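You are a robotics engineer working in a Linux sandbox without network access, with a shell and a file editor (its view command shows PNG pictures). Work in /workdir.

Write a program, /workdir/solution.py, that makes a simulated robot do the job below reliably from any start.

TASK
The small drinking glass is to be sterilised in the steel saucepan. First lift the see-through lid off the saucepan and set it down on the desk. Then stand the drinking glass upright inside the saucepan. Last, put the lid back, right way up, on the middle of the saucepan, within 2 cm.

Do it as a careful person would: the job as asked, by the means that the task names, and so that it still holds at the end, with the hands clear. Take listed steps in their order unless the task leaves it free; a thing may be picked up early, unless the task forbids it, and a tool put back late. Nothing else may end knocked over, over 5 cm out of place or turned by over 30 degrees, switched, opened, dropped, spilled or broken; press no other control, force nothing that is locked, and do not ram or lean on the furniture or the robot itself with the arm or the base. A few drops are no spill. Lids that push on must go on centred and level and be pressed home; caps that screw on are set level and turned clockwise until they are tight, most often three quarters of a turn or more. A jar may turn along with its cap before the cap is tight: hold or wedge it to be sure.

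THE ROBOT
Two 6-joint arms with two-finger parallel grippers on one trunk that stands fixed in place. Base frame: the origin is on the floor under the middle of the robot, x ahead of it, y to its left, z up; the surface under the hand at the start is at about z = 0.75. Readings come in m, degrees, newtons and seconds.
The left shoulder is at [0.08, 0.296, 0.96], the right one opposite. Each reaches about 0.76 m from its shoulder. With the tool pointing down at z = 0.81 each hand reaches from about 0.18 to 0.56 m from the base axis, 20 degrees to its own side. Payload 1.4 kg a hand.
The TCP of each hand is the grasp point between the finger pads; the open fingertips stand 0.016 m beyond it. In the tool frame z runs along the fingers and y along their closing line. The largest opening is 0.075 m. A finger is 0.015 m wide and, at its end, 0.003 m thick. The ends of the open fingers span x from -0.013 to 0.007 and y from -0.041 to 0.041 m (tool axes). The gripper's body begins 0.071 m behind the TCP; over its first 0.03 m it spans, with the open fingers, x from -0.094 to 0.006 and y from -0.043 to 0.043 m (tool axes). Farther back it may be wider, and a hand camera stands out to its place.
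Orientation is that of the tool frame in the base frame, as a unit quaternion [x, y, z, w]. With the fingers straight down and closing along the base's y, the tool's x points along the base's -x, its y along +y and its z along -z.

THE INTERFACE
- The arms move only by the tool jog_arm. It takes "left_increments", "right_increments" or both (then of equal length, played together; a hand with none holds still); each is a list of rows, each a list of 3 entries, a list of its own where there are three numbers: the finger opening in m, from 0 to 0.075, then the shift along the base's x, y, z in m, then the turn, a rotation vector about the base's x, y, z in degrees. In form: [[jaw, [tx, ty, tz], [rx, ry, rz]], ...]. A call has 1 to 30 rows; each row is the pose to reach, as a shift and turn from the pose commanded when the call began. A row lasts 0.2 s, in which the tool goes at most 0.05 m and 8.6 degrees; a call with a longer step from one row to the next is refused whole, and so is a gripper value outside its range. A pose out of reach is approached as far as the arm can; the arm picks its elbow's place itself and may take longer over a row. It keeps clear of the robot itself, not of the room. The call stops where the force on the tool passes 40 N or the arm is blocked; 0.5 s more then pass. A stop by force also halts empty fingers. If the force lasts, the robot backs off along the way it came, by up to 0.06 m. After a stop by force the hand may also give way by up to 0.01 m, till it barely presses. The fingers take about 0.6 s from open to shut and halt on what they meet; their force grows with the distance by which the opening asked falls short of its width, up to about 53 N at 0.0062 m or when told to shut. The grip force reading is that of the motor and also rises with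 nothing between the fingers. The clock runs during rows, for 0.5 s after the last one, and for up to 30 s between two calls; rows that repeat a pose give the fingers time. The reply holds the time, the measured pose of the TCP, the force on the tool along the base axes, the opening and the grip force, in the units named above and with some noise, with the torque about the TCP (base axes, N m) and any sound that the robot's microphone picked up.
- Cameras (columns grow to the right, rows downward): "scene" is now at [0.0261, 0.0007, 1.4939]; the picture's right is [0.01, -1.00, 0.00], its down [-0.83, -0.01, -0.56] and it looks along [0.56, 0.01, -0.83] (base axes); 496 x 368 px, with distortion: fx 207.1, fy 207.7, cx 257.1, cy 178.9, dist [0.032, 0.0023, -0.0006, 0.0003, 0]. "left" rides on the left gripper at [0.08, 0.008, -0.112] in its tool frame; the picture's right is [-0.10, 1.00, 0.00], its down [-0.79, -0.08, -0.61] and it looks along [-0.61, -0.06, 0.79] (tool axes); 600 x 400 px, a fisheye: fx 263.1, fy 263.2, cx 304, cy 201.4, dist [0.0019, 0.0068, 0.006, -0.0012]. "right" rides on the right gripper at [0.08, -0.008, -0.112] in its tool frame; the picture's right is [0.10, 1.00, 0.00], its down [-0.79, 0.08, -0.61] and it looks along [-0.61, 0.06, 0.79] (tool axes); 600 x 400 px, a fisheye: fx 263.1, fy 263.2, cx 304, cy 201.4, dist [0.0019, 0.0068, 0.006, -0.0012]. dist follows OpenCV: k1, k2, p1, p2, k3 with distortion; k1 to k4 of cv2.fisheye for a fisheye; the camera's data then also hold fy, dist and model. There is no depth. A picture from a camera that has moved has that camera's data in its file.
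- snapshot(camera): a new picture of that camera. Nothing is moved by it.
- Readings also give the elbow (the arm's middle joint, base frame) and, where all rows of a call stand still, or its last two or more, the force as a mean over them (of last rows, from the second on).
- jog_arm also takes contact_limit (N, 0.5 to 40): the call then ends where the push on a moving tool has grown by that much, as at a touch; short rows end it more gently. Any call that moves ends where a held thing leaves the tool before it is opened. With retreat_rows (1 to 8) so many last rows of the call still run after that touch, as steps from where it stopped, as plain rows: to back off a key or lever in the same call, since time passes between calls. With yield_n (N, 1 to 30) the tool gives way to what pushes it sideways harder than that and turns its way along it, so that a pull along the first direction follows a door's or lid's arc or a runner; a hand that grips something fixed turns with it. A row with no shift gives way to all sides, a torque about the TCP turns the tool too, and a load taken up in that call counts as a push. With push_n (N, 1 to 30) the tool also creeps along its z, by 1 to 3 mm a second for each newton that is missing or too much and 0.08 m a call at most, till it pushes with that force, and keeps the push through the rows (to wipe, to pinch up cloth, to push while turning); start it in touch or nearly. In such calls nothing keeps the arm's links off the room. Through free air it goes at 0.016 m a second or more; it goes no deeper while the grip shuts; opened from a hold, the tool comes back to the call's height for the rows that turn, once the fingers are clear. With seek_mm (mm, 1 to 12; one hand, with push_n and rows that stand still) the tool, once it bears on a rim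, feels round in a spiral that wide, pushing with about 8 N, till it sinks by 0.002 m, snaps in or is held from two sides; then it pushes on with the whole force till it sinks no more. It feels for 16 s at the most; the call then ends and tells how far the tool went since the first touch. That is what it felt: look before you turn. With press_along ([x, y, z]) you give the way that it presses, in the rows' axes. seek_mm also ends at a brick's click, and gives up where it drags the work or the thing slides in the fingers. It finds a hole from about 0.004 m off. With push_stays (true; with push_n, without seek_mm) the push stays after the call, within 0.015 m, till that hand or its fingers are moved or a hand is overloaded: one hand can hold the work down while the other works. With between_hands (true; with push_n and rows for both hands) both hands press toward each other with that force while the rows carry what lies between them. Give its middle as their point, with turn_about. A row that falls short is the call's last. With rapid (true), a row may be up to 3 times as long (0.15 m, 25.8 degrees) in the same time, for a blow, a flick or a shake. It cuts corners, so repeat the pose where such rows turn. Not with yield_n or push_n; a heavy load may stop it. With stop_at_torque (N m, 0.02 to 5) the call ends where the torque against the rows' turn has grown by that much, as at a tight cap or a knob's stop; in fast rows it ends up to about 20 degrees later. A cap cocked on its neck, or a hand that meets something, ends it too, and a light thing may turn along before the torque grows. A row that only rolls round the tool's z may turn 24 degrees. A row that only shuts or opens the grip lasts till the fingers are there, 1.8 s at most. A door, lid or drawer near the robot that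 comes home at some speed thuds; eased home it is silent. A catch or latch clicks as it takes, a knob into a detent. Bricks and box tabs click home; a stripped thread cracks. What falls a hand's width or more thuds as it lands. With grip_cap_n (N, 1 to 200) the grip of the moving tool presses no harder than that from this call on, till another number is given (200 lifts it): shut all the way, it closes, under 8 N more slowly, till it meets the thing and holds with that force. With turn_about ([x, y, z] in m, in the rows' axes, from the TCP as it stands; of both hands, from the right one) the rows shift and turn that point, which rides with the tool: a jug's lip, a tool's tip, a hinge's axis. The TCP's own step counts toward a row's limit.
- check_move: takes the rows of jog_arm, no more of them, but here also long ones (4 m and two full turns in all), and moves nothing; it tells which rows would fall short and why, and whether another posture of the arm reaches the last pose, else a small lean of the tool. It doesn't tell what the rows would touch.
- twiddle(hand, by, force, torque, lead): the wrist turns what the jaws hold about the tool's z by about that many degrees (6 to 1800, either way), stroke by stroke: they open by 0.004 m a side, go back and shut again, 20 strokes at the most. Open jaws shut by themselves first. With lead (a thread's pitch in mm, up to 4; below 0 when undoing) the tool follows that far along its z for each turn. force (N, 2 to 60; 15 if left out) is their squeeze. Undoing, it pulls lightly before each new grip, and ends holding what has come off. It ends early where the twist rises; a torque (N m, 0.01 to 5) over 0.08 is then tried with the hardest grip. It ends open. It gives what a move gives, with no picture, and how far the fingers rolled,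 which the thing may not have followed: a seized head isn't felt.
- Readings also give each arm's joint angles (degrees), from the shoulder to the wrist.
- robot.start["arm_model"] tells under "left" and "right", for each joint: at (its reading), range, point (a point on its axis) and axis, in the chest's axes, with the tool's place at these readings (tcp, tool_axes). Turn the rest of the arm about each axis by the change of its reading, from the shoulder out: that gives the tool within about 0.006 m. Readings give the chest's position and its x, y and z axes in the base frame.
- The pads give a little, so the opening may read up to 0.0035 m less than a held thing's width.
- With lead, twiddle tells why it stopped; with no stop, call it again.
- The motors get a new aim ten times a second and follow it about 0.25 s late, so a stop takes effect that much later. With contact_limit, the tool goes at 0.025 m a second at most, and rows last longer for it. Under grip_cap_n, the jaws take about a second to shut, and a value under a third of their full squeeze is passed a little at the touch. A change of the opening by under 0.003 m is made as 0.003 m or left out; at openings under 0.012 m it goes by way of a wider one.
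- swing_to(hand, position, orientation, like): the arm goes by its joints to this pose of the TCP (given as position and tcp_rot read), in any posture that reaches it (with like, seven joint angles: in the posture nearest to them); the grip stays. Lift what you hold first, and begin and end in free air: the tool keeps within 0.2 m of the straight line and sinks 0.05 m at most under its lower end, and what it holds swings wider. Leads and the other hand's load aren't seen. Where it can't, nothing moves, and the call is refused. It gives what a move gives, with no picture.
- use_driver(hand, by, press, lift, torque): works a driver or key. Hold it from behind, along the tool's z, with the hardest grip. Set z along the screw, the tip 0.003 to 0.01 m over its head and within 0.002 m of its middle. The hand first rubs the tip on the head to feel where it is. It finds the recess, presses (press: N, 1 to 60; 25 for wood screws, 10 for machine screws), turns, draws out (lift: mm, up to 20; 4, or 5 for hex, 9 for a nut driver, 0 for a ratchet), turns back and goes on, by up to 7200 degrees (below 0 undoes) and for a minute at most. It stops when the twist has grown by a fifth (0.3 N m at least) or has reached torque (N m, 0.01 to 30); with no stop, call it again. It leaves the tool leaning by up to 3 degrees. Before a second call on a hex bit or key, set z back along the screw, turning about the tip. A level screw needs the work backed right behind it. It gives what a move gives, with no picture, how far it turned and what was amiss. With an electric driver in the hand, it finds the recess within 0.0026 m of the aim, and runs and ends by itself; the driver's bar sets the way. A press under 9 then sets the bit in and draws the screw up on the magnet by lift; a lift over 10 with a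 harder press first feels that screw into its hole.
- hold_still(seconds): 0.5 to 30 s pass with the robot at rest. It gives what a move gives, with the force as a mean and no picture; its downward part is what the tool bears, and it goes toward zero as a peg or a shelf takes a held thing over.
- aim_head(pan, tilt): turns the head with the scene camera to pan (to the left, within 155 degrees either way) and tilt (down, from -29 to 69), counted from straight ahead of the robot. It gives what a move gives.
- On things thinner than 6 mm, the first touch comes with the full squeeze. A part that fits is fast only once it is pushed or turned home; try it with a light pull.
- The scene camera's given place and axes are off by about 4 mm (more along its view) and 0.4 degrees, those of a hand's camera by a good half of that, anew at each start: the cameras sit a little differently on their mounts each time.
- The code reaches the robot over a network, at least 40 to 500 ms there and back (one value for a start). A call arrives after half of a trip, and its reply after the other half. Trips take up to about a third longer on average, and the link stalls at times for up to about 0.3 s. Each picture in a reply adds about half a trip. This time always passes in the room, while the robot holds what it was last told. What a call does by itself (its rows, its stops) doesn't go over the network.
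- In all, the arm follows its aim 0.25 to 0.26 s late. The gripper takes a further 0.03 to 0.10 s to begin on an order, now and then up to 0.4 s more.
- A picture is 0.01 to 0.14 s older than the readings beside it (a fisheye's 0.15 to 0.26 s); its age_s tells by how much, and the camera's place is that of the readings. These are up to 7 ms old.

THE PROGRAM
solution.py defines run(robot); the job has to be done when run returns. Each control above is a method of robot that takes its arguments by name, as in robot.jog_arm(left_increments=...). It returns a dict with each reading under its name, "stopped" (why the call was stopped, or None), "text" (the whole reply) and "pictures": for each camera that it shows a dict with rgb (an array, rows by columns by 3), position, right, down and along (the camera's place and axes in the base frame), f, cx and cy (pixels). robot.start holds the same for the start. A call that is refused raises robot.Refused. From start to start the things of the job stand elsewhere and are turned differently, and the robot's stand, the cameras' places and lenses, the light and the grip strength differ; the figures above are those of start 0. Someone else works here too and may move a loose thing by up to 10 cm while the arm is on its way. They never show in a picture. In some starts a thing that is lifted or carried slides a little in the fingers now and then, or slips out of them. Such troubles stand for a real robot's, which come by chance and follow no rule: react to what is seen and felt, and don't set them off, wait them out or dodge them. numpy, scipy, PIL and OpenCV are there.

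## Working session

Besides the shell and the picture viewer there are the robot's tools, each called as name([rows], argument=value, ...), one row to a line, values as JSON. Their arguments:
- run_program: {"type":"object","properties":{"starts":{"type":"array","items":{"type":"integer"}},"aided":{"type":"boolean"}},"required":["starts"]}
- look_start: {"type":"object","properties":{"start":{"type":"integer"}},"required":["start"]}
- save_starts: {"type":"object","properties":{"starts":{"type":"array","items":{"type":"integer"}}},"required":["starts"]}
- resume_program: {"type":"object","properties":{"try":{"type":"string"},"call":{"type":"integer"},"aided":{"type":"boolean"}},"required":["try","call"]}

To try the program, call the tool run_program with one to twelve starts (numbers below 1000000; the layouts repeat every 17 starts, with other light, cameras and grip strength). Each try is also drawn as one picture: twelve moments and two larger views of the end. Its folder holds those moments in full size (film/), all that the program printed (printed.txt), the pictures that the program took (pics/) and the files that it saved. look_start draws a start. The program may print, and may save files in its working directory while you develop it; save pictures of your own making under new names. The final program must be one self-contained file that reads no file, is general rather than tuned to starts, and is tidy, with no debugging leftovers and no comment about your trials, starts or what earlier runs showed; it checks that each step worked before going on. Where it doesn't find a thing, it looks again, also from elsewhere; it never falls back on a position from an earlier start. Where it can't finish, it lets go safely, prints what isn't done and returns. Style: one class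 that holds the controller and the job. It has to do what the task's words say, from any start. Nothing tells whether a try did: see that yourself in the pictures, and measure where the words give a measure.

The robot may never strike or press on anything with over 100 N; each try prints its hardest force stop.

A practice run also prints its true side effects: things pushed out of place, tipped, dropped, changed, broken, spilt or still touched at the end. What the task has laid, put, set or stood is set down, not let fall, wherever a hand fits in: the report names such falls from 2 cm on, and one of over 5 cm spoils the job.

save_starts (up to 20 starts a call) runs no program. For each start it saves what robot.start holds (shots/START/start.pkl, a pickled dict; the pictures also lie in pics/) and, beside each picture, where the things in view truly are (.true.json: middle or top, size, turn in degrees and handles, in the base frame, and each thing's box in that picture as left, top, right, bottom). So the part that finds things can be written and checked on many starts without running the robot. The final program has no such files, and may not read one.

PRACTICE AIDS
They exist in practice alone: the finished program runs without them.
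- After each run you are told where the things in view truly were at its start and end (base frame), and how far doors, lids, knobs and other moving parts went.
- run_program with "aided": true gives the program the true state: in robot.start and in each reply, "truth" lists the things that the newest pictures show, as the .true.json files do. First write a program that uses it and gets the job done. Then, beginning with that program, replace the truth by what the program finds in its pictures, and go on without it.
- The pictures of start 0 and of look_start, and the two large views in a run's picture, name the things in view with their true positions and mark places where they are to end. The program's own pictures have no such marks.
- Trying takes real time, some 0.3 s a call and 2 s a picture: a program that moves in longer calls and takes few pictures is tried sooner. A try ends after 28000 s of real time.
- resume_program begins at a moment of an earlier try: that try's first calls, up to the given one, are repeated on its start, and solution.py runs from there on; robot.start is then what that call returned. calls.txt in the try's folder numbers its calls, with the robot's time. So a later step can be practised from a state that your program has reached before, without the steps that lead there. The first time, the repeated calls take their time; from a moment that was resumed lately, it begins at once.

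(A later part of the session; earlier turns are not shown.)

```bash
cd /workdir && cut -c1-220 runs/016_start61/log.txt | head -120
```

```text
   #1 park/move l at [0.2883 0.3797 1.1011] err [-1.7 -0.3  1.1] [ 0.2 -0.2  0.2] sag [0. 0. 0. 0.] el 108 F [1.0, -0.7, 1.4] w 0.0749
   #2 park/move r at [ 0.288  -0.3795  1.101 ] err [-2.   0.5  1. ] [-0.3  0.1 -0.3] sag [0. 0. 0. 0.] el 108 F [1.5, 1.4, 1.1] w 0.0749
  LOOK 0 #4 t=9.2 attempt/survey scene [('n lid', [0.604, -0.087, 0.865], 0), ('glass', [0.328, -0.09, 0.786], 0), ('cepan', [0.585, -0.006, 0.799], 0)]
  desk True pan [ 0.6034 -0.0855  0.846 ] handle 102.0 lid [ 0.6034 -0.0855  0.85  ] glass [ 0.329  -0.0902  0.821 ]
PLAN right 35 0 [0.603, -0.086, 0.889] 1.2
   #5 pick/move r at [ 0.5465 -0.1084  0.9583] err [-1.1 -0.8 -0.7] [ 0.   0.1 -0.2] sag [-0.1  0.1  0.  -0.1] el 69 F [-5.0, -2.5, -1.6] w 0.0749
  LOOK 1 #6 t=17.4 attempt/pick right [('n lid', [0.604, -0.087, 0.865], 0), ('glass', [0.328, -0.09, 0.786], 0), ('cepan', [0.585, -0.006, 0.799], 0)]
    find lid [ 0.6055 -0.0889  0.8466] d=[ 2.1 -3.3 -3.4] n=[-0.5  4. ] share 0.91 sup 0.91
   #7 pick/move r at [ 0.5875 -0.0875  0.9266] err [-0.2  0.3 -0.1] [0.4 0.4 0.1] sag [-0.1  0.1 -0.1 -0. ] el 50 F [-10.7, -5.5, -2.2] w 0.0749
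  LOOK 2 #8 t=20.2 attempt/pick right [('n lid', [0.604, -0.087, 0.865], 0), ('glass', [0.328, -0.09, 0.786], 0), ('cepan', [0.585, -0.006, 0.799], 0)]
    find lid [ 0.6044 -0.0812  0.8477] d=[-0.1 -0.  -0.1] n=[-0.2  0.1] share 0.74 sup 0.88
   #9 pick/move r at [ 0.6031 -0.0814  0.8887] err [0.9 0.4 2.1] [0.2 0.1 0.1] sag [-0.   0.1  0.  -0.2] el 50 F [-3.6, -1.7, 0.2] w 0.0749
   #10 pick/move r at [ 0.6023 -0.0822  0.8845] err [ 0.1 -0.4 -2.1] [0.1 0.  0.1] sag [-0.  -0.1  0.6 -0.6] el 51 F [5.7, 1.6, 0.6] w 0.0749
   #11 pick/move r at [ 0.6016 -0.0822  0.8853] err [-0.6 -0.4 -1.3] [-0.3  0.2  0.1] sag [ 0.  -0.1  0.3 -0.3] el 51 F [-5.6, -2.5, -1.9] w 0.0749
  LOOK 3 #12 t=26.3 attempt/pick right [('n lid', [0.604, -0.087, 0.865], 0), ('glass', [0.328, -0.09, 0.786], 0), ('cepan', [0.585, -0.006, 0.799], 0)]
    find lid [ 0.6041 -0.0812  0.848 ] d=[ 0.1 -0.1  0.3] n=[ 0.1 -0.1] share 0.66 sup 0.82
  fingers#13 0.0 0.0399 55.7 [ 0.6039 -0.0817  0.8885]
   #14 pick/move r at [ 0.6008 -0.0834  0.9047] err [-0.8 -1.2 -6.6] [-0.5  0.3 -0.1] sag [ 0.  -0.1  0.4 -0.4] el 46 F [-4.2, -2.1, -4.9] w 0.0399
   #15 pick/move r at [ 0.6014 -0.0832  0.9125] err [-0.2 -1.   1.2] [-0.2  0.  -0.2] sag [ 0.  -0.2 -0.3  0.1] el 45 F [-1.5, -1.4, -6.0] w 0.0399
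  LOOK 4 #16 t=33.1 attempt/pick right [('n lid', [0.601, -0.087, 0.888], 1), ('glass', [0.328, -0.09, 0.786], 0), ('cepan', [0.585, -0.006, 0.799], 0)]
    find lid [ 0.6016 -0.0816  0.872 ] d=[-2.5  0.5 -3.2] n=[0.8 0.6] share 0.65 sup 0.82
PLAN right 35 0 [0.4, -0.34, 0.803] 0.7
   #17 rise/move r at [ 0.5698 -0.0952  0.9512] err [1.  0.8 1.2] [-0.1 -0.   0.2] sag [ 0.  -0.2 -0.3  0.1] el 56 F [7.2, 2.6, -1.7] w 0.0399
   #18 carry/move r at [ 0.4005 -0.3404  0.9528] err [ 0.5 -0.4  2.8] [ 0.  -0.4 -0.2] sag [ 0.  -0.3 -0.1 -0.1] el 120 F [3.2, 0.1, -2.7] w 0.0391
   #19 put_at/move r at [ 0.3988 -0.3417  0.8456] err [ 0.4 -0.3  1.1] [ 0.   0.1 -0.3] sag [ 0.  -0.2 -0.  -0.1] el 137 F [-0.2, 1.2, -0.5] w 0.0391
   #20 set_down/move r at [ 0.3983 -0.3411  0.8252] err [-0.1  0.3  0.7] [-0.2  0.1  0.1] sag [ 0.  -0.2  0.1 -0.2] el 139 F [-1.4, 0.3, -0.2] w 0.0391
  LOOK 5 #21 t=45.1 attempt/set_aside right [('n lid', [0.394, -0.339, 0.805], 4), ('glass', [0.328, -0.09, 0.786], 0), ('cepan', [0.585, -0.006, 0.799], 0)]
    find lid [ 0.395  -0.3388  0.7845] d=[-4.8  1.  -0.2] n=[-3.4  0.8] share 0.59 sup 0.81
   #22 set_down/move r at [ 0.4055 -0.3426  0.8248] err [-0.3  0.3  0.4] [ 0.1 -0.2  0. ] sag [-0.  -0.1  0.1 -0.3] el 134 F [-3.8, 0.1, -2.2] w 0.0391
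  LOOK 6 #23 t=46.9 attempt/set_aside right [('n lid', [0.4, -0.34, 0.805], 1), ('glass', [0.328, -0.09, 0.786], 0), ('cepan', [0.585, -0.006, 0.799], 0)]
    find lid [ 0.4    -0.3402  0.7843] d=[ 0.1 -0.5 -0. ] n=[-0.  0.] share 0.60 sup 0.83
   #24 put_at/set_down r at [ 0.4067 -0.3425  0.8141] err [ 1.2 -0.1  1.7] [-0. -0.  0.] sag [ 0.  -0.1  0.  -0.2] el 135 F [0.7, -0.4, -0.8] w 0.0391
   #25 put_at/set_down r at [ 0.4057 -0.3425  0.808 ] err [ 0.2 -0.1  0.6] [-0. -0.  0.] sag [ 0.  -0.1  0.  -0.2] el 136 F [-1.1, 0.0, -0.7] w 0.0391
   #26 put_at/set_down r at [ 0.4063 -0.3423  0.8037] err [0.8 0.1 1.3] [-0. -0.  0.] sag [ 0.  -0.1  0.  -0.2] el 136 F [0.3, 1.4, -0.6] w 0.0391
   #27 put_at/set_down r at [ 0.4061 -0.3425  0.8002] err [ 0.6 -0.1  2.8] [-0. -0.  0.] sag [ 0.  -0.1  0.  -0.2] el 136 F [-1.1, 0.1, 1.6] w 0.0391
   #28 put_at/set_down r at [ 0.4084 -0.3435  0.7994] err [ 2.9 -1.1  7. ] [-0.4 -0.6 -0.1] sag [ 0.  -0.1  0.  -0.2] el 136 F [-1.0, 1.5, 4.6] w 0.0391
   #29 put_at/set_down r at [ 0.4083 -0.3431  0.799 ] err [-0.1  0.4  1.6] [-0.1  0.   0.1] sag [ 0.  -0.1  0.  -0.2] el 136 F [-1.1, -0.1, 2.9] w 0.0391
  fingers#30 0.075 0.0749 0.0 [ 0.4077 -0.3428  0.7974]
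   #31 set_down/move r at [ 0.4027 -0.3427  0.8442] err [ 0.3  0.1 -0.2] [-0.2 -0.1  0.1] sag [ 0.  -0.1  0.  -0.2] el 134 F [1.2, 1.1, -3.6] w 0.0749
   #32 set_down/move r at [ 0.3501 -0.3353  0.8707] err [1.3 1.1 1.3] [-0.2 -0.6  0.2] sag [-0.  -0.1 -0.  -0.2] el 142 F [3.4, -1.2, -0.6] w 0.0749
   #33 rise/move r at [ 0.3444 -0.3347  0.9196] err [-0.8  0.  -0.4] [ 0.1 -0.   0. ] sag [-0.1 -0.  -0.1 -0. ] el 135 F [-0.3, -1.4, -2.9] w 0.0749
   #34 rise/move r at [ 0.3153 -0.3309  0.9502] err [-0.   0.4  0.2] [ 0.1 -0.1  0. ] sag [-0.1  0.  -0.1 -0. ] el 134 F [-0.5, -0.7, -2.0] w 0.0749
   #35 park/move r at [ 0.2905 -0.3808  1.0972] err [ 0.5 -0.8 -2.8] [ 0.3  0.7 -0.2] sag [-0.1  0.1 -0.1 -0. ] el 107 F [-0.6, 2.2, -3.3] w 0.0749
  LOOK 7 #37 t=72.5 attempt/survey scene [('n lid', [0.403, -0.341, 0.779], 0), ('glass', [0.328, -0.09, 0.786], 0), ('cepan', [0.585, -0.006, 0.799], 0)]
  desk True pan [ 0.6013 -0.0845  0.846 ] handle 102.0 lid [ 0.4037 -0.3395  0.764 ] glass [ 0.3291 -0.0902  0.821 ]
PLAN right 30 0 [0.329, -0.09, 0.81] 0.1
   #38 pick/move r at [ 0.2891 -0.1212  0.9494] err [-0.5 -0.3 -0.6] [-0.1  0.1 -0.1] sag [-0.  -0.1 -0.1 -0.1] el 125 F [-0.8, -1.5, 0.5] w 0.0749
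   #39 pick/move r at [ 0.2907 -0.1207  0.9202] err [1.1 0.2 0.2] [ 0.1 -0.2  0. ] sag [-0.  -0.1 -0.2 -0.1] el 130 F [-1.0, 0.5, 1.5] w 0.0749
  LOOK 8 #40 t=81.2 attempt/pick right [('n lid', [0.403, -0.341, 0.779], 0), ('glass', [0.328, -0.09, 0.786], 0), ('cepan', [0.585, -0.006, 0.799], 0)]
    find glass [ 0.3293 -0.0893  0.8261] d=[0.2 0.9 5.1] n=[ 0.2 -0.5] share 1.00 sup 1.00
   #41 pick/move r at [ 0.3155 -0.1004  0.8551] err [0.1 0.8 0.2] [-0.2 -0.3  0. ] sag [-0.  -0.1 -0.2 -0. ] el 134 F [-0.8, -0.2, 2.7] w 0.0749
  LOOK 9 #42 t=84.6 attempt/pick right [('n lid', [0.403, -0.341, 0.779], 0), ('glass', [0.328, -0.09, 0.786], 0), ('cepan', [0.585, -0.006, 0.799], 0)]
    find glass [ 0.3296 -0.0891  0.8245] d=[ 0.   1.  -1.4] n=[-0.1 -0.1] share 1.00 sup 1.00
   #43 pick/move r at [ 0.3289 -0.0896  0.8136] err [1.  0.8 0.2] [0.2 0.2 0. ] sag [-0.1 -0.1 -0.1  0. ] el 134 F [-2.4, -1.9, 1.1] w 0.0749
  LOOK 10 #44 t=87.9 attempt/pick right [('n lid', [0.403, -0.341, 0.779], 0), ('glass', [0.328, -0.09, 0.786], 0), ('cepan', [0.585, -0.006, 0.799], 0)]
    find glass [ 0.3294 -0.0885  0.8235] d=[-0.1  0.6 -0.9] n=[0.1 0. ] share 0.96 sup 1.00
  fingers#45 0.0 0.0562 28.2 [ 0.3291 -0.0896  0.8135]
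   #46 pick/move r at [ 0.3285 -0.0894  0.8399] err [-0.4  0.2  0.3] [ 0.2 -0.   0.1] sag [-0.1 -0.2 -0.  -0.1] el 132 F [0.8, 0.1, -4.2] w 0.0562
  LOOK 11 #47 t=93.8 attempt/pick right [('n lid', [0.403, -0.341, 0.779], 0), ('glass', [0.327, -0.09, 0.812], 0), ('cepan', [0.585, -0.006, 0.799], 0)]
    find glass [ 0.3284 -0.0876  0.8503] d=[-0.6  0.7  0.5] n=[-0.4  0.3] share 0.56 sup 1.00
PLAN right 30 0 [0.601, -0.085, 0.815] 2.2
   #48 rise/move r at [ 0.3253 -0.0924  0.89  ] err [0.7 0.1 0.1] [0. 0. 0.] sag [-0.1 -0.1 -0.1 -0. ] el 127 F [0.7, 0.2, -3.1] w 0.0562
   #49 rise/move r at [ 0.2999 -0.1112  0.9498] err [-1.1 -0.2 -0.2] [-0.1 -0.   0.2] sag [-0.  -0.1 -0.  -0. ] el 123 F [-0.1, 0.3, -2.7] w 0.0562
   #50 carry/move r at [ 0.5451 -0.106   0.9519] err [-0.5  0.7  1.9] [ 0.1 -0.2  0.3] sag [-0.1 -0.1 -0.1 -0. ] el 59 F [-5.4, -1.4, -1.8] w 0.0559
  LOOK 12 #51 t=102.9 attempt/stand_glass right [('n lid', [0.403, -0.341, 0.779], 0), ('glass', [0.544, -0.107, 0.926], 2), ('cepan', [0.585, -0.006, 0.799], 0)]
    find glass [ 0.5432 -0.1048  0.9629] d=[-2.3 -0.6  0.6] n=[-1.9  1.7] share 0.54 sup 1.00
    find saucepan [ 0.6043 -0.0857  0.8449] d=[ 3.  -1.2 -1.1] n=[0.2 0.6] share 0.98 sup 0.98
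   #52 stand_gl/move r at [ 0.578  -0.0973  0.9268] err [-0.3 -0.7  2.7] [ 0.2 -0.2 -0.1] sag [-0.1 -0.  -0.1 -0. ] el 42 F [-8.0, -3.2, -2.9] w 0.0559
  LOOK 13 #53 t=105.6 attempt/stand_glass right [('n lid', [0.403, -0.341, 0.779], 0), ('glass', [0.577, -0.099, 0.899], 0), ('cepan', [0.585, -0.006, 0.799], 0)]
    find glass [ 0.5766 -0.0962  0.9371] d=[ 0.2  0.3 -0.8] n=[ 0.  -0.2] share 0.56 sup 1.00
    find saucepan [ 0.6047 -0.0832  0.8443] d=[ 0.1  1.5 -0.9] n=[ 0.  -0.1] share 0.97 sup 1.00
   #54 stand_gl/move r at [ 0.597  -0.0877  0.8675] err [0.1 0.5 3.5] [ 0.1 -0.3  0. ] sag [-0.1  0.1 -0.3  0. ] el 43 F [-6.3, -3.4, -1.3] w 0.0559
  LOOK 14 #55 t=108.9 attempt/stand_glass right [('n lid', [0.403, -0.341, 0.779], 0), ('glass', [0.597, -0.092, 0.841], 0), ('cepan', [0.585, -0.006, 0.799], 0)]
    find glass [ 0.594  -0.0876  0.8791] d=[-1.5 -1.   1.4] n=[-0.3  0.1] share 0.53 sup 1.00
    find saucepan [ 0.6044 -0.0813  0.8445] d=[-0.4  2.   0.2] n=[-0.3 -0.1] share 0.81 sup 1.00
   #56 set_down/move r at [ 0.6078 -0.0815  0.8358] err [ 0.6 -0.   3. ] [-0.  -0.2  0.2] sag [-0.1  0.2 -0.3  0. ] el 40 F [-5.9, -2.8, -1.2] w 0.0559
   #57 set_down/move r at [ 0.6075 -0.0818  0.8302] err [ 0.3 -0.3 -2.6] [-0.1  0.  -0.2] sag [-0.1  0.3 -0.1 -0.1] el 40 F [1.4, -0.5, 0.7] w 0.0559
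  LOOK 15 #58 t=113.1 attempt/stand_glass right [('n lid', [0.403, -0.341, 0.779], 0), ('glass', [0.608, -0.087, 0.803], 0), ('cepan', [0.585, -0.006, 0.799], 0)]
    find glass [ 0.6049 -0.0816  0.8414] d=[ 0.4  0.  -0.4] n=[0. 0.] share 0.54 sup 1.00
   #59 stand_gl/set_down r at [ 0.6074 -0.0822  0.8201] err [ 0.6 -0.7 -1.1] [ 0.  -0.2 -0.2] sag [-0.1  0.3 -0.2  0. ] el 43 F [10.6, 3.7, -0.3] w 0.0559
   #60 stand_gl/set_down r at [ 0.608  -0.0809  0.8182] err [1.2 0.6 2. ] [ 0.1 -0.3 -0. ] sag [-0.1  0.3 -0.2  0. ] el 43 F [-2.1, -0.9, 1.4] w 0.0559
   #61 stand_gl/set_down r at [ 0.6111 -0.0812  0.8184] err [4.3 0.3 7.2] [ 0.4 -1.  -0.2] sag [-0.1  0.3 -0.2  0. ] el 44 F [2.6, 2.0, 1.9] w 0.0559
   #62 stand_gl/set_down r at [ 0.6112 -0.0814  0.8182] err [ 0.1 -0.2  1.8] [-0.1 -0.  -0. ] sag [-0.1  0.3 -0.2  0. ] el 43 F [-0.7, 0.7, 1.9] w 0.0559
  fingers#63 0.069 0.0688 0.1 [ 0.6115 -0.0818  0.8165]
   #64 set_down/move r at [ 0.6048 -0.0839  0.8566] err [-0.7 -0.5 -6.8] [-0.2  0.6 -0. ] sag [-0.1  0.3 -0.2  0. ] el 40 F [-0.4, -1.1, -1.8] w 0.0688
   #65 set_down/move r at [ 0.5652 -0.0994  0.925 ] err [ 0.6  0.1 -3.4] [-0.2  0.3  0.1] sag [-0.   0.1 -0.2  0. ] el 54 F [8.6, 2.5, 1.1] w 0.0688
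  LOOK 16 #66 t=127.7 attempt/stand_glass right [('n lid', [0.403, -0.341, 0.779], 0), ('glass', [0.612, -0.085, 0.791], 0), ('cepan', [0.585, -0.006, 0.799], 0)]
    find glass [ 0.61   -0.0803  0.83  ] d=[5.8 1.1 5.6] n=[-0.1  0.2] share 1.00 sup 1.00
   #67 rise/move r at [ 0.5326 -0.1121  0.948 ] err [-0.1  0.2 -2. ] [0.  0.3 0.2] sag [-0.1 -0.  -0.1 -0. ] el 66 F [6.7, 1.9, 1.1] w 0.0688
   #68 park/move r at [ 0.2892 -0.3793  1.101 ] err [-0.8  0.7  1. ] [ 0.1 -0.2 -0.5] sag [-0.  -0.1 -0.  -0.1] el 108 F [0.9, 1.5, -2.1] w 0.0749
  LOOK 17 #70 t=136.1 attempt/survey scene [('n lid', [0.403, -0.341, 0.779], 0), ('glass', [0.612, -0.085, 0.791], 0), ('cepan', [0.585, -0.006, 0.799], 0)]
  desk True pan [ 0.6014 -0.0845  0.846 ] handle 102.0 lid [ 0.4037 -0.3395  0.764 ] glass [ 0.3291 -0.0902  0.821 ]
PLAN right 35 0 [0.404, -0.34, 0.803] 0.4
   #71 pick/move r at [ 0.3441 -0.3326  0.9494] err [ 0.   0.1 -0.6] [-0.   0.1 -0.1] sag [-0.1 -0.1 -0.  -0.1] el 131 F [-0.5, -0.4, 1.4] w 0.0749
   #72 pick/move r at [ 0.3442 -0.3327  0.8729] err [ 0.1 -0.  -0.1] [-0.   0.4 -0.1] sag [-0.1 -0.1 -0.  -0.1] el 144 F [-0.5, 0.5, 2.3] w 0.0749
  LOOK 18 #73 t=141.8 attempt/pick right [('n lid', [0.403, -0.341, 0.779], 0), ('glass', [0.612, -0.085, 0.791], 0), ('cepan', [0.585, -0.006, 0.799], 0)]
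    find lid [ 0.4004 -0.3406  0.7586] d=[-3.2 -1.1 -5.4] n=[1.6 0.6] share 0.85 sup 0.85
   #74 pick/move r at [ 0.3842 -0.3371  0.8379] err [-1.5  0.1 -1.2] [0.3 0.1 0.1] sag [-0.1 -0.2  0.1 -0.2] el 139 F [-3.5, 0.2, 0.0] w 0.0749
  LOOK 19 #75 t=144.7 attempt/pick right [('n lid', [0.403, -0.341, 0.779], 0), ('glass', [0.612, -0.085, 0.791], 0), ('cepan', [0.585, -0.006, 0.799], 0)]
    find lid [ 0.4041 -0.3396  0.759 ] d=[ 0.5 -0.3 -1.1] n=[-0.   0.1] share 0.67 sup 0.77
   #76 pick/move r at [ 0.4011 -0.3395  0.798 ] err [-0.9 -0.2 -0. ] [ 0.2 -0.  -0.1] sag [-0.1 -0.2  0.  -0.2] el 139 F [-2.1, 0.4, 1.2] w 0.0749
  LOOK 20 #77 t=147.9 attempt/pick right [('n lid', [0.403, -0.341, 0.779], 0), ('glass', [0.612, -0.085, 0.791], 0), ('cepan', [0.585, -0.006, 0.799], 0)]
    find lid [ 0.4033 -0.3396  0.7583] d=[-0.7 -0.1 -0.7] n=[-0.5 -0.1] share 0.57 sup 0.73
  fingers#78 0.0 0.0395 56.3 [ 0.4049 -0.3398  0.7997]
  !! 79 stopped in row 9 (right hand): the held thing left the tool; the commanded pose is now the measured one []
   #79 pick/move r at [ 0.4125 -0.3409  0.8356] err [11.4 -1.4 11.6] [-0.2 -2.8 -0. ] sag [-0.1 -0.1 -0.  -0.2] el 136 F [2.5, -0.1, -1.8] w 0.0
Setback: the lid has left the fingers.
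  fingers#80 0.069 0.0692 0.0 [ 0.4119 -0.3409  0.8349]
   #81 rise/move r at [ 0.4068 -0.3408  0.8848] err [-0.1 -0.5 -0.1] [-0.  -0.1  0. ] sag [-0.1 -0.1 -0.  -0.2] el 132 F [0.3, 0.4, -2.1] w 0.0692
   #82 rise/move r at [ 0.3767 -0.3374  0.9501] err [-0.4 -0.6  0.1] [ 0.1 -0.3  0. ] sag [-0.  -0.1 -0.1 -0.1] el 127 F [-0.6, -1.1, -2.8] w 0.0692
   #83 park/move r at [ 0.2895 -0.3796  1.1026] err [-0.5  0.4  2.6] [-0.3 -0.6 -0.2] sag [ 0.  -0.  -0.2 -0. ] el 106 F [1.7, 0.4, -0.4] w 0.0749
  LOOK 21 #85 t=164.0 attempt/survey scene [('n lid', [0.402, -0.339, 0.779], 0), ('glass', [0.612, -0.085, 0.791], 0), ('cepan', [0.585, -0.006, 0.799], 0)]
  desk True pan [ 0.6015 -0.0845  0.846 ] handle 102.0 lid [ 0.4021 -0.3368  0.764 ] glass [ 0.3291 -0.0902  0.821 ]
PLAN right 35 -16 [0.402, -0.337, 0.803] 0.5
   #86 pick/move r at [ 0.3462 -0.3141  0.9484] err [-0.3  0.1 -1.6] [0.1 0.6 0.4] sag [-0.   0.1 -0.2  0. ] el 126 F [0.8, -1.2, 1.9] w 0.0749
   #87 pick/move r at [ 0.3468 -0.3142  0.8734] err [ 0.3 -0.   0.4] [0.2 0.1 0.3] sag [-0.  -0.  -0.1 -0. ] el 140 F [-0.3, -0.5, 1.2] w 0.0749
  LOOK 22 #88 t=169.7 attempt/pick right [('n lid', [0.402, -0.339, 0.779], 0), ('glass', [0.612, -0.085, 0.791], 0), ('cepan', [0.585, -0.006, 0.799], 0)]
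    find lid [ 0.4052 -0.3378  0.7629] d=[ 3.1 -1.1 -1.1] n=[-1.2  0.5] share 0.91 sup 0.91
   #89 pick/move r at [ 0.3851 -0.3301  0.8391] err [-1.2  0.  -1.4] [-0.   0.2 -0.5] sag [ 0.  -0.  -0.1 -0.1] el 138 F [-3.2, 0.7, -1.0] w 0.0749
  LOOK 23 #90 t=172.5 attempt/pick right [('n lid', [0.402, -0.339, 0.779], 0), ('glass', [0.612, -0.085, 0.791], 0), ('cepan', [0.585, -0.006, 0.799], 0)]
```

```bash
cd /workdir && cut -c1-200 runs/016_start61/log.txt | sed -n 121,175p
```

```text
    find lid [ 0.4022 -0.3381  0.7602] d=[-0.8 -1.2 -1.3] n=[-0.4  0. ] share 0.71 sup 0.83
   #91 pick/move r at [ 0.3999 -0.3367  0.7981] err [ 0.   0.6 -1. ] [-0.2  0.1 -0.3] sag [ 0.  -0.1 -0.1 -0.1] el 138 F [-2.1, 1.1, 0.3] w 0.0749
  LOOK 24 #92 t=175.7 attempt/pick right [('n lid', [0.402, -0.339, 0.779], 0), ('glass', [0.612, -0.085, 0.791], 0), ('cepan', [0.585, -0.006, 0.799], 0)]
    find lid [ 0.4012 -0.3382  0.759 ] d=[-0.5 -0.1 -1.1] n=[-0.1 -0.1] share 0.60 sup 0.76
  fingers#93 0.0 0.0395 55.9 [ 0.4033 -0.3379  0.7999]
   #94 pick/move r at [ 0.3994 -0.3371  0.8246] err [-0.5 -0.4  0.5] [-0.1 -0.4  0. ] sag [-0.1 -0.1 -0.1 -0.1] el 137 F [1.2, 0.5, -5.4] w 0.0395
  LOOK 25 #95 t=181.1 attempt/pick right [('n lid', [0.4, -0.337, 0.803], 0), ('glass', [0.612, -0.085, 0.791], 0), ('cepan', [0.585, -0.006, 0.799], 0)]
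    find lid [ 0.4004 -0.3352  0.7839] d=[-0.7  3.3 -1.6] n=[ 0.2 -0.1] share 0.65 sup 0.83
PLAN right 35 0 [0.601, -0.084, 0.889] 1.1
   #96 rise/move r at [ 0.3942 -0.3366  0.8746] err [-0.6 -1.4  0. ] [0. 0. 0.] sag [-0.1 -0.  -0.2  0. ] el 132 F [-0.5, 0.0, -5.6] w 0.0395
   #97 rise/move r at [ 0.3667 -0.3235  0.9502] err [-0.3  0.4  0.2] [0.1 0.  0.2] sag [ 0.  -0.  -0.3  0.1] el 125 F [0.0, -1.6, -5.7] w 0.0395
   #98 carry/move r at [ 0.5358 -0.1111  0.9508] err [-0.7 -0.7  0.8] [ 0.  -0.4 -0.4] sag [ 0.   0.  -0.3  0. ] el 75 F [-8.4, -3.1, -6.1] w 0.0391
  LOOK 26 #99 t=190.9 attempt/seat_lid right [('n lid', [0.53, -0.115, 0.928], 4), ('glass', [0.612, -0.085, 0.791], 0), ('cepan', [0.585, -0.006, 0.799], 0)]
    find lid [ 0.5317 -0.1107  0.9099] d=[-3.5 -1.6 -0.2] n=[-2.6 -0.8] share 0.55 sup 0.75
    find saucepan [ 0.6031 -0.0808  0.8449] d=[ 1.6  3.7 -1.1] n=[ 0.6 -0.5] share 0.76 sup 0.96
   #100 seat_lid/move r at [ 0.5779 -0.0949  0.9342] err [ 0.2 -0.4  3.2] [-0.  -0.7 -0.2] sag [ 0.   0.1 -0.4  0.2] el 52 F [-7.9, -2.7, -5.5] w 0.0391
   #101 seat_lid/move r at [ 0.5781 -0.0941  0.9331] err [0.4 0.4 2.1] [-0.1 -0.2  0. ] sag [-0.   0.6 -0.9  0.6] el 51 F [-5.6, -1.2, -4.2] w 0.0391
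  LOOK 27 #102 t=195.7 attempt/seat_lid right [('n lid', [0.571, -0.098, 0.91], 1), ('glass', [0.612, -0.085, 0.791], 0), ('cepan', [0.585, -0.006, 0.799], 0)]
    find lid [ 0.5726 -0.0949  0.8925] d=[ 0.3 -0.4  0.1] n=[-0.2  0.2] share 0.65 sup 0.87
    find saucepan [ 0.6054 -0.0835  0.8452] d=[ 1.2 -1.7 -0.2] n=[-0.1 -0. ] share 0.58 sup 0.98
   #103 seat_lid/move r at [ 0.606  -0.0851  0.9019] err [ -4.9  -2.1 -15.7] [-0.9  2.1 -0.2] sag [-0.1  0.6 -0.8  0.5] el 22 F [3.8, 2.0, -2.4] w 0.0391
   #104 seat_lid/move r at [ 0.605  -0.0845  0.9081] err [-5.9 -1.5 -9.5] [-0.7  1.7  0.2] sag [-0.1  0.3 -2.1  0.7] el 24 F [-1.4, -0.3, -3.7] w 0.0391
   #105 seat_lid/move r at [ 0.6027 -0.0864  0.8942] err [ -8.2  -3.4 -23.4] [-1.4  3.3 -0.1] sag [-0.1  1.1 -2.3  1.3] el 23 F [4.7, 2.9, -2.5] w 0.0391
   #106 seat_lid/move r at [ 0.6041 -0.0856  0.9078] err [-6.8 -2.6 -9.8] [-0.6  2.2  0. ] sag [-0.1  0.7 -2.3  1.4] el 23 F [1.1, 1.2, -0.6] w 0.0388
   #107 seat_lid/move r at [ 0.6047 -0.085   0.895 ] err [ -6.2  -2.  -22.6] [-1.1  2.9  0. ] sag [-0.1  1.1 -2.3  1.3] el 22 F [4.7, 1.9, -2.9] w 0.0388
Setback: the right hand stays 2 cm short of its place.
   #108 rise/move r at [ 0.5944 -0.0898  0.9118] err [-8.  -3.9 -8.2] [-0.5  1.3  0. ] sag [-0.1  0.4 -2.3  1.3] el 20 F [3.2, 1.6, -2.9] w 0.0388
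   #109 rise/move r at [ 0.5774 -0.0957  0.9557] err [5.2 2.2 5.7] [ 0.4 -1.3  0.1] sag [-0.1  0.3 -2.3  0.9] el 37 F [4.2, 2.2, -2.1] w 0.0388
PLAN right 35 16 [0.605, -0.084, 0.888] 2.2
   #110 carry/move r at [ 0.5542 -0.1261  0.9556] err [4.4 0.2 5.6] [ 0.1 -0.5 -0.3] sag [-0.1  0.1 -1.7  0.9] el 69 F [7.4, 3.3, -0.4] w 0.0388
  LOOK 28 #111 t=212.4 attempt/seat_lid right [('n lid', [0.544, -0.133, 0.933], 5), ('glass', [0.612, -0.085, 0.791], 0), ('cepan', [0.585, -0.006, 0.799], 0)]
    find lid [ 0.5467 -0.1301  0.9143] d=[-4.  -2.9 -0.5] n=[-3.7 -2.3] share 0.52 sup 0.74
    find saucepan [ 0.604  -0.0853  0.8432] d=[-1.2 -1.7 -1.8] n=[0.7 0.3] share 0.80 sup 1.00
  !! 112 stopped in row 10 (right hand): the held thing left the tool; the commanded pose is now the measured one []
   #112 seat_lid/move r at [ 0.5951 -0.0988  0.9586] err [ 7.2  1.5 28.9] [ 1.6 -4.1  0.3] sag [-0.1 -0.  -1.3  0.7] el 39 F [0.7, -0.8, 0.3] w 0.0
Setback: the lid has left the fingers.
  fingers#113 0.069 0.0688 0.1 [ 0.5949 -0.0989  0.9574]
   #114 park/move r at [ 0.2886 -0.379   1.1067] err [-1.4  1.   6.7] [-0.3 -0.9 -0. ] sag [-0.1 -0.  -1.3  0.7] el 106 F [1.2, 1.2, -2.2] w 0.0749
  LOOK 29 #116 t=224.8 attempt/survey scene [('n lid', [0.564, -0.12, 0.872], 0), ('glass', [0.611, -0.085, 0.791], 0), ('cepan', [0.584, -0.006, 0.799], 0)]
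  desk True pan [ 0.601  -0.0839  0.846 ] handle 102.0 lid [ 0.5661 -0.1194  0.85  ] glass [ 0.3291 -0.0902  0.821 ]
PLAN right 40 0 [0.566, -0.119, 0.889] 0.8
   #117 pick/move r at [ 0.5118 -0.1388  0.9628] err [2.2 0.8 3.8] [ 0.3 -0.3 -0. ] sag [-0.1  0.1 -1.   0.5] el 90 F [-2.7, -0.5, -0.7] w 0.0749
  LOOK 30 #118 t=230.6 attempt/pick right [('n lid', [0.564, -0.12, 0.872], 0), ('glass', [0.611, -0.085, 0.791], 0), ('cepan', [0.584, -0.006, 0.799], 0)]
    find lid [ 0.6078 -0.0808  0.843 ] d=[41.7 38.6 -7. ] n=[-0.2  0. ] share 0.79 sup 0.79
Setback: the lid is 6 cm from where it was seen.
   #119 park/move r at [ 0.2884 -0.3793  1.1033] err [-1.6  0.7  3.3] [-0.3 -0.5 -0.1] sag [-0.1  0.1 -0.8  0.4] el 106 F [0.9, 0.4, -2.1] w 0.0749
  LOOK 31 #121 t=236.9 attempt/survey scene [('n lid', [0.564, -0.12, 0.872], 0), ('glass', [0.611, -0.085, 0.791], 0), ('cepan', [0.584, -0.006, 0.799], 0)]
  desk True pan [ 0.6011 -0.0839  0.846 ] handle 102.0 lid [ 0.5661 -0.1194  0.85  ] glass [ 0.3291 -0.0902  0.821 ]
PLAN right 40 -16 [0.566, -0.119, 0.889] 1.0
   #122 pick/move r at [ 0.5058 -0.1237  0.9588] err [-0.4 -0.5 -0.2] [-0.3  0.3  0.1] sag [-0.2  0.2 -0.7  0.4] el 86 F [-3.6, -2.0, -2.1] w 0.0749
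  LOOK 32 #123 t=243.2 attempt/pick right [('n lid', [0.564, -0.12, 0.872], 0), ('glass', [0.611, -0.085, 0.791], 0), ('cepan', [0.584, -0.006, 0.799], 0)]
    find lid [ 0.567 -0.115  0.857] d=[0.8 4.4 7. ] n=[-0.9  0.3] share 0.77 sup 0.77
   #124 pick/move r at [ 0.5518 -0.1146  0.9387] err [3.4 1.4 2.7] [ 0.1 -0.3  0.1] sag [-0.2  0.1 -0.6  0.2] el 75 F [4.3, 2.1, 1.8] w 0.0749
  LOOK 33 #125 t=246.1 attempt/pick right [('n lid', [0.564, -0.12, 0.872], 0), ('glass', [0.611, -0.085, 0.791], 0), ('cepan', [0.584, -0.006, 0.799], 0)]
    find lid [ 0.6091 -0.0838  0.845 ] d=[ 42.2  31.2 -12. ] n=[-0.9 -0. ] share 0.71 sup 0.71
```

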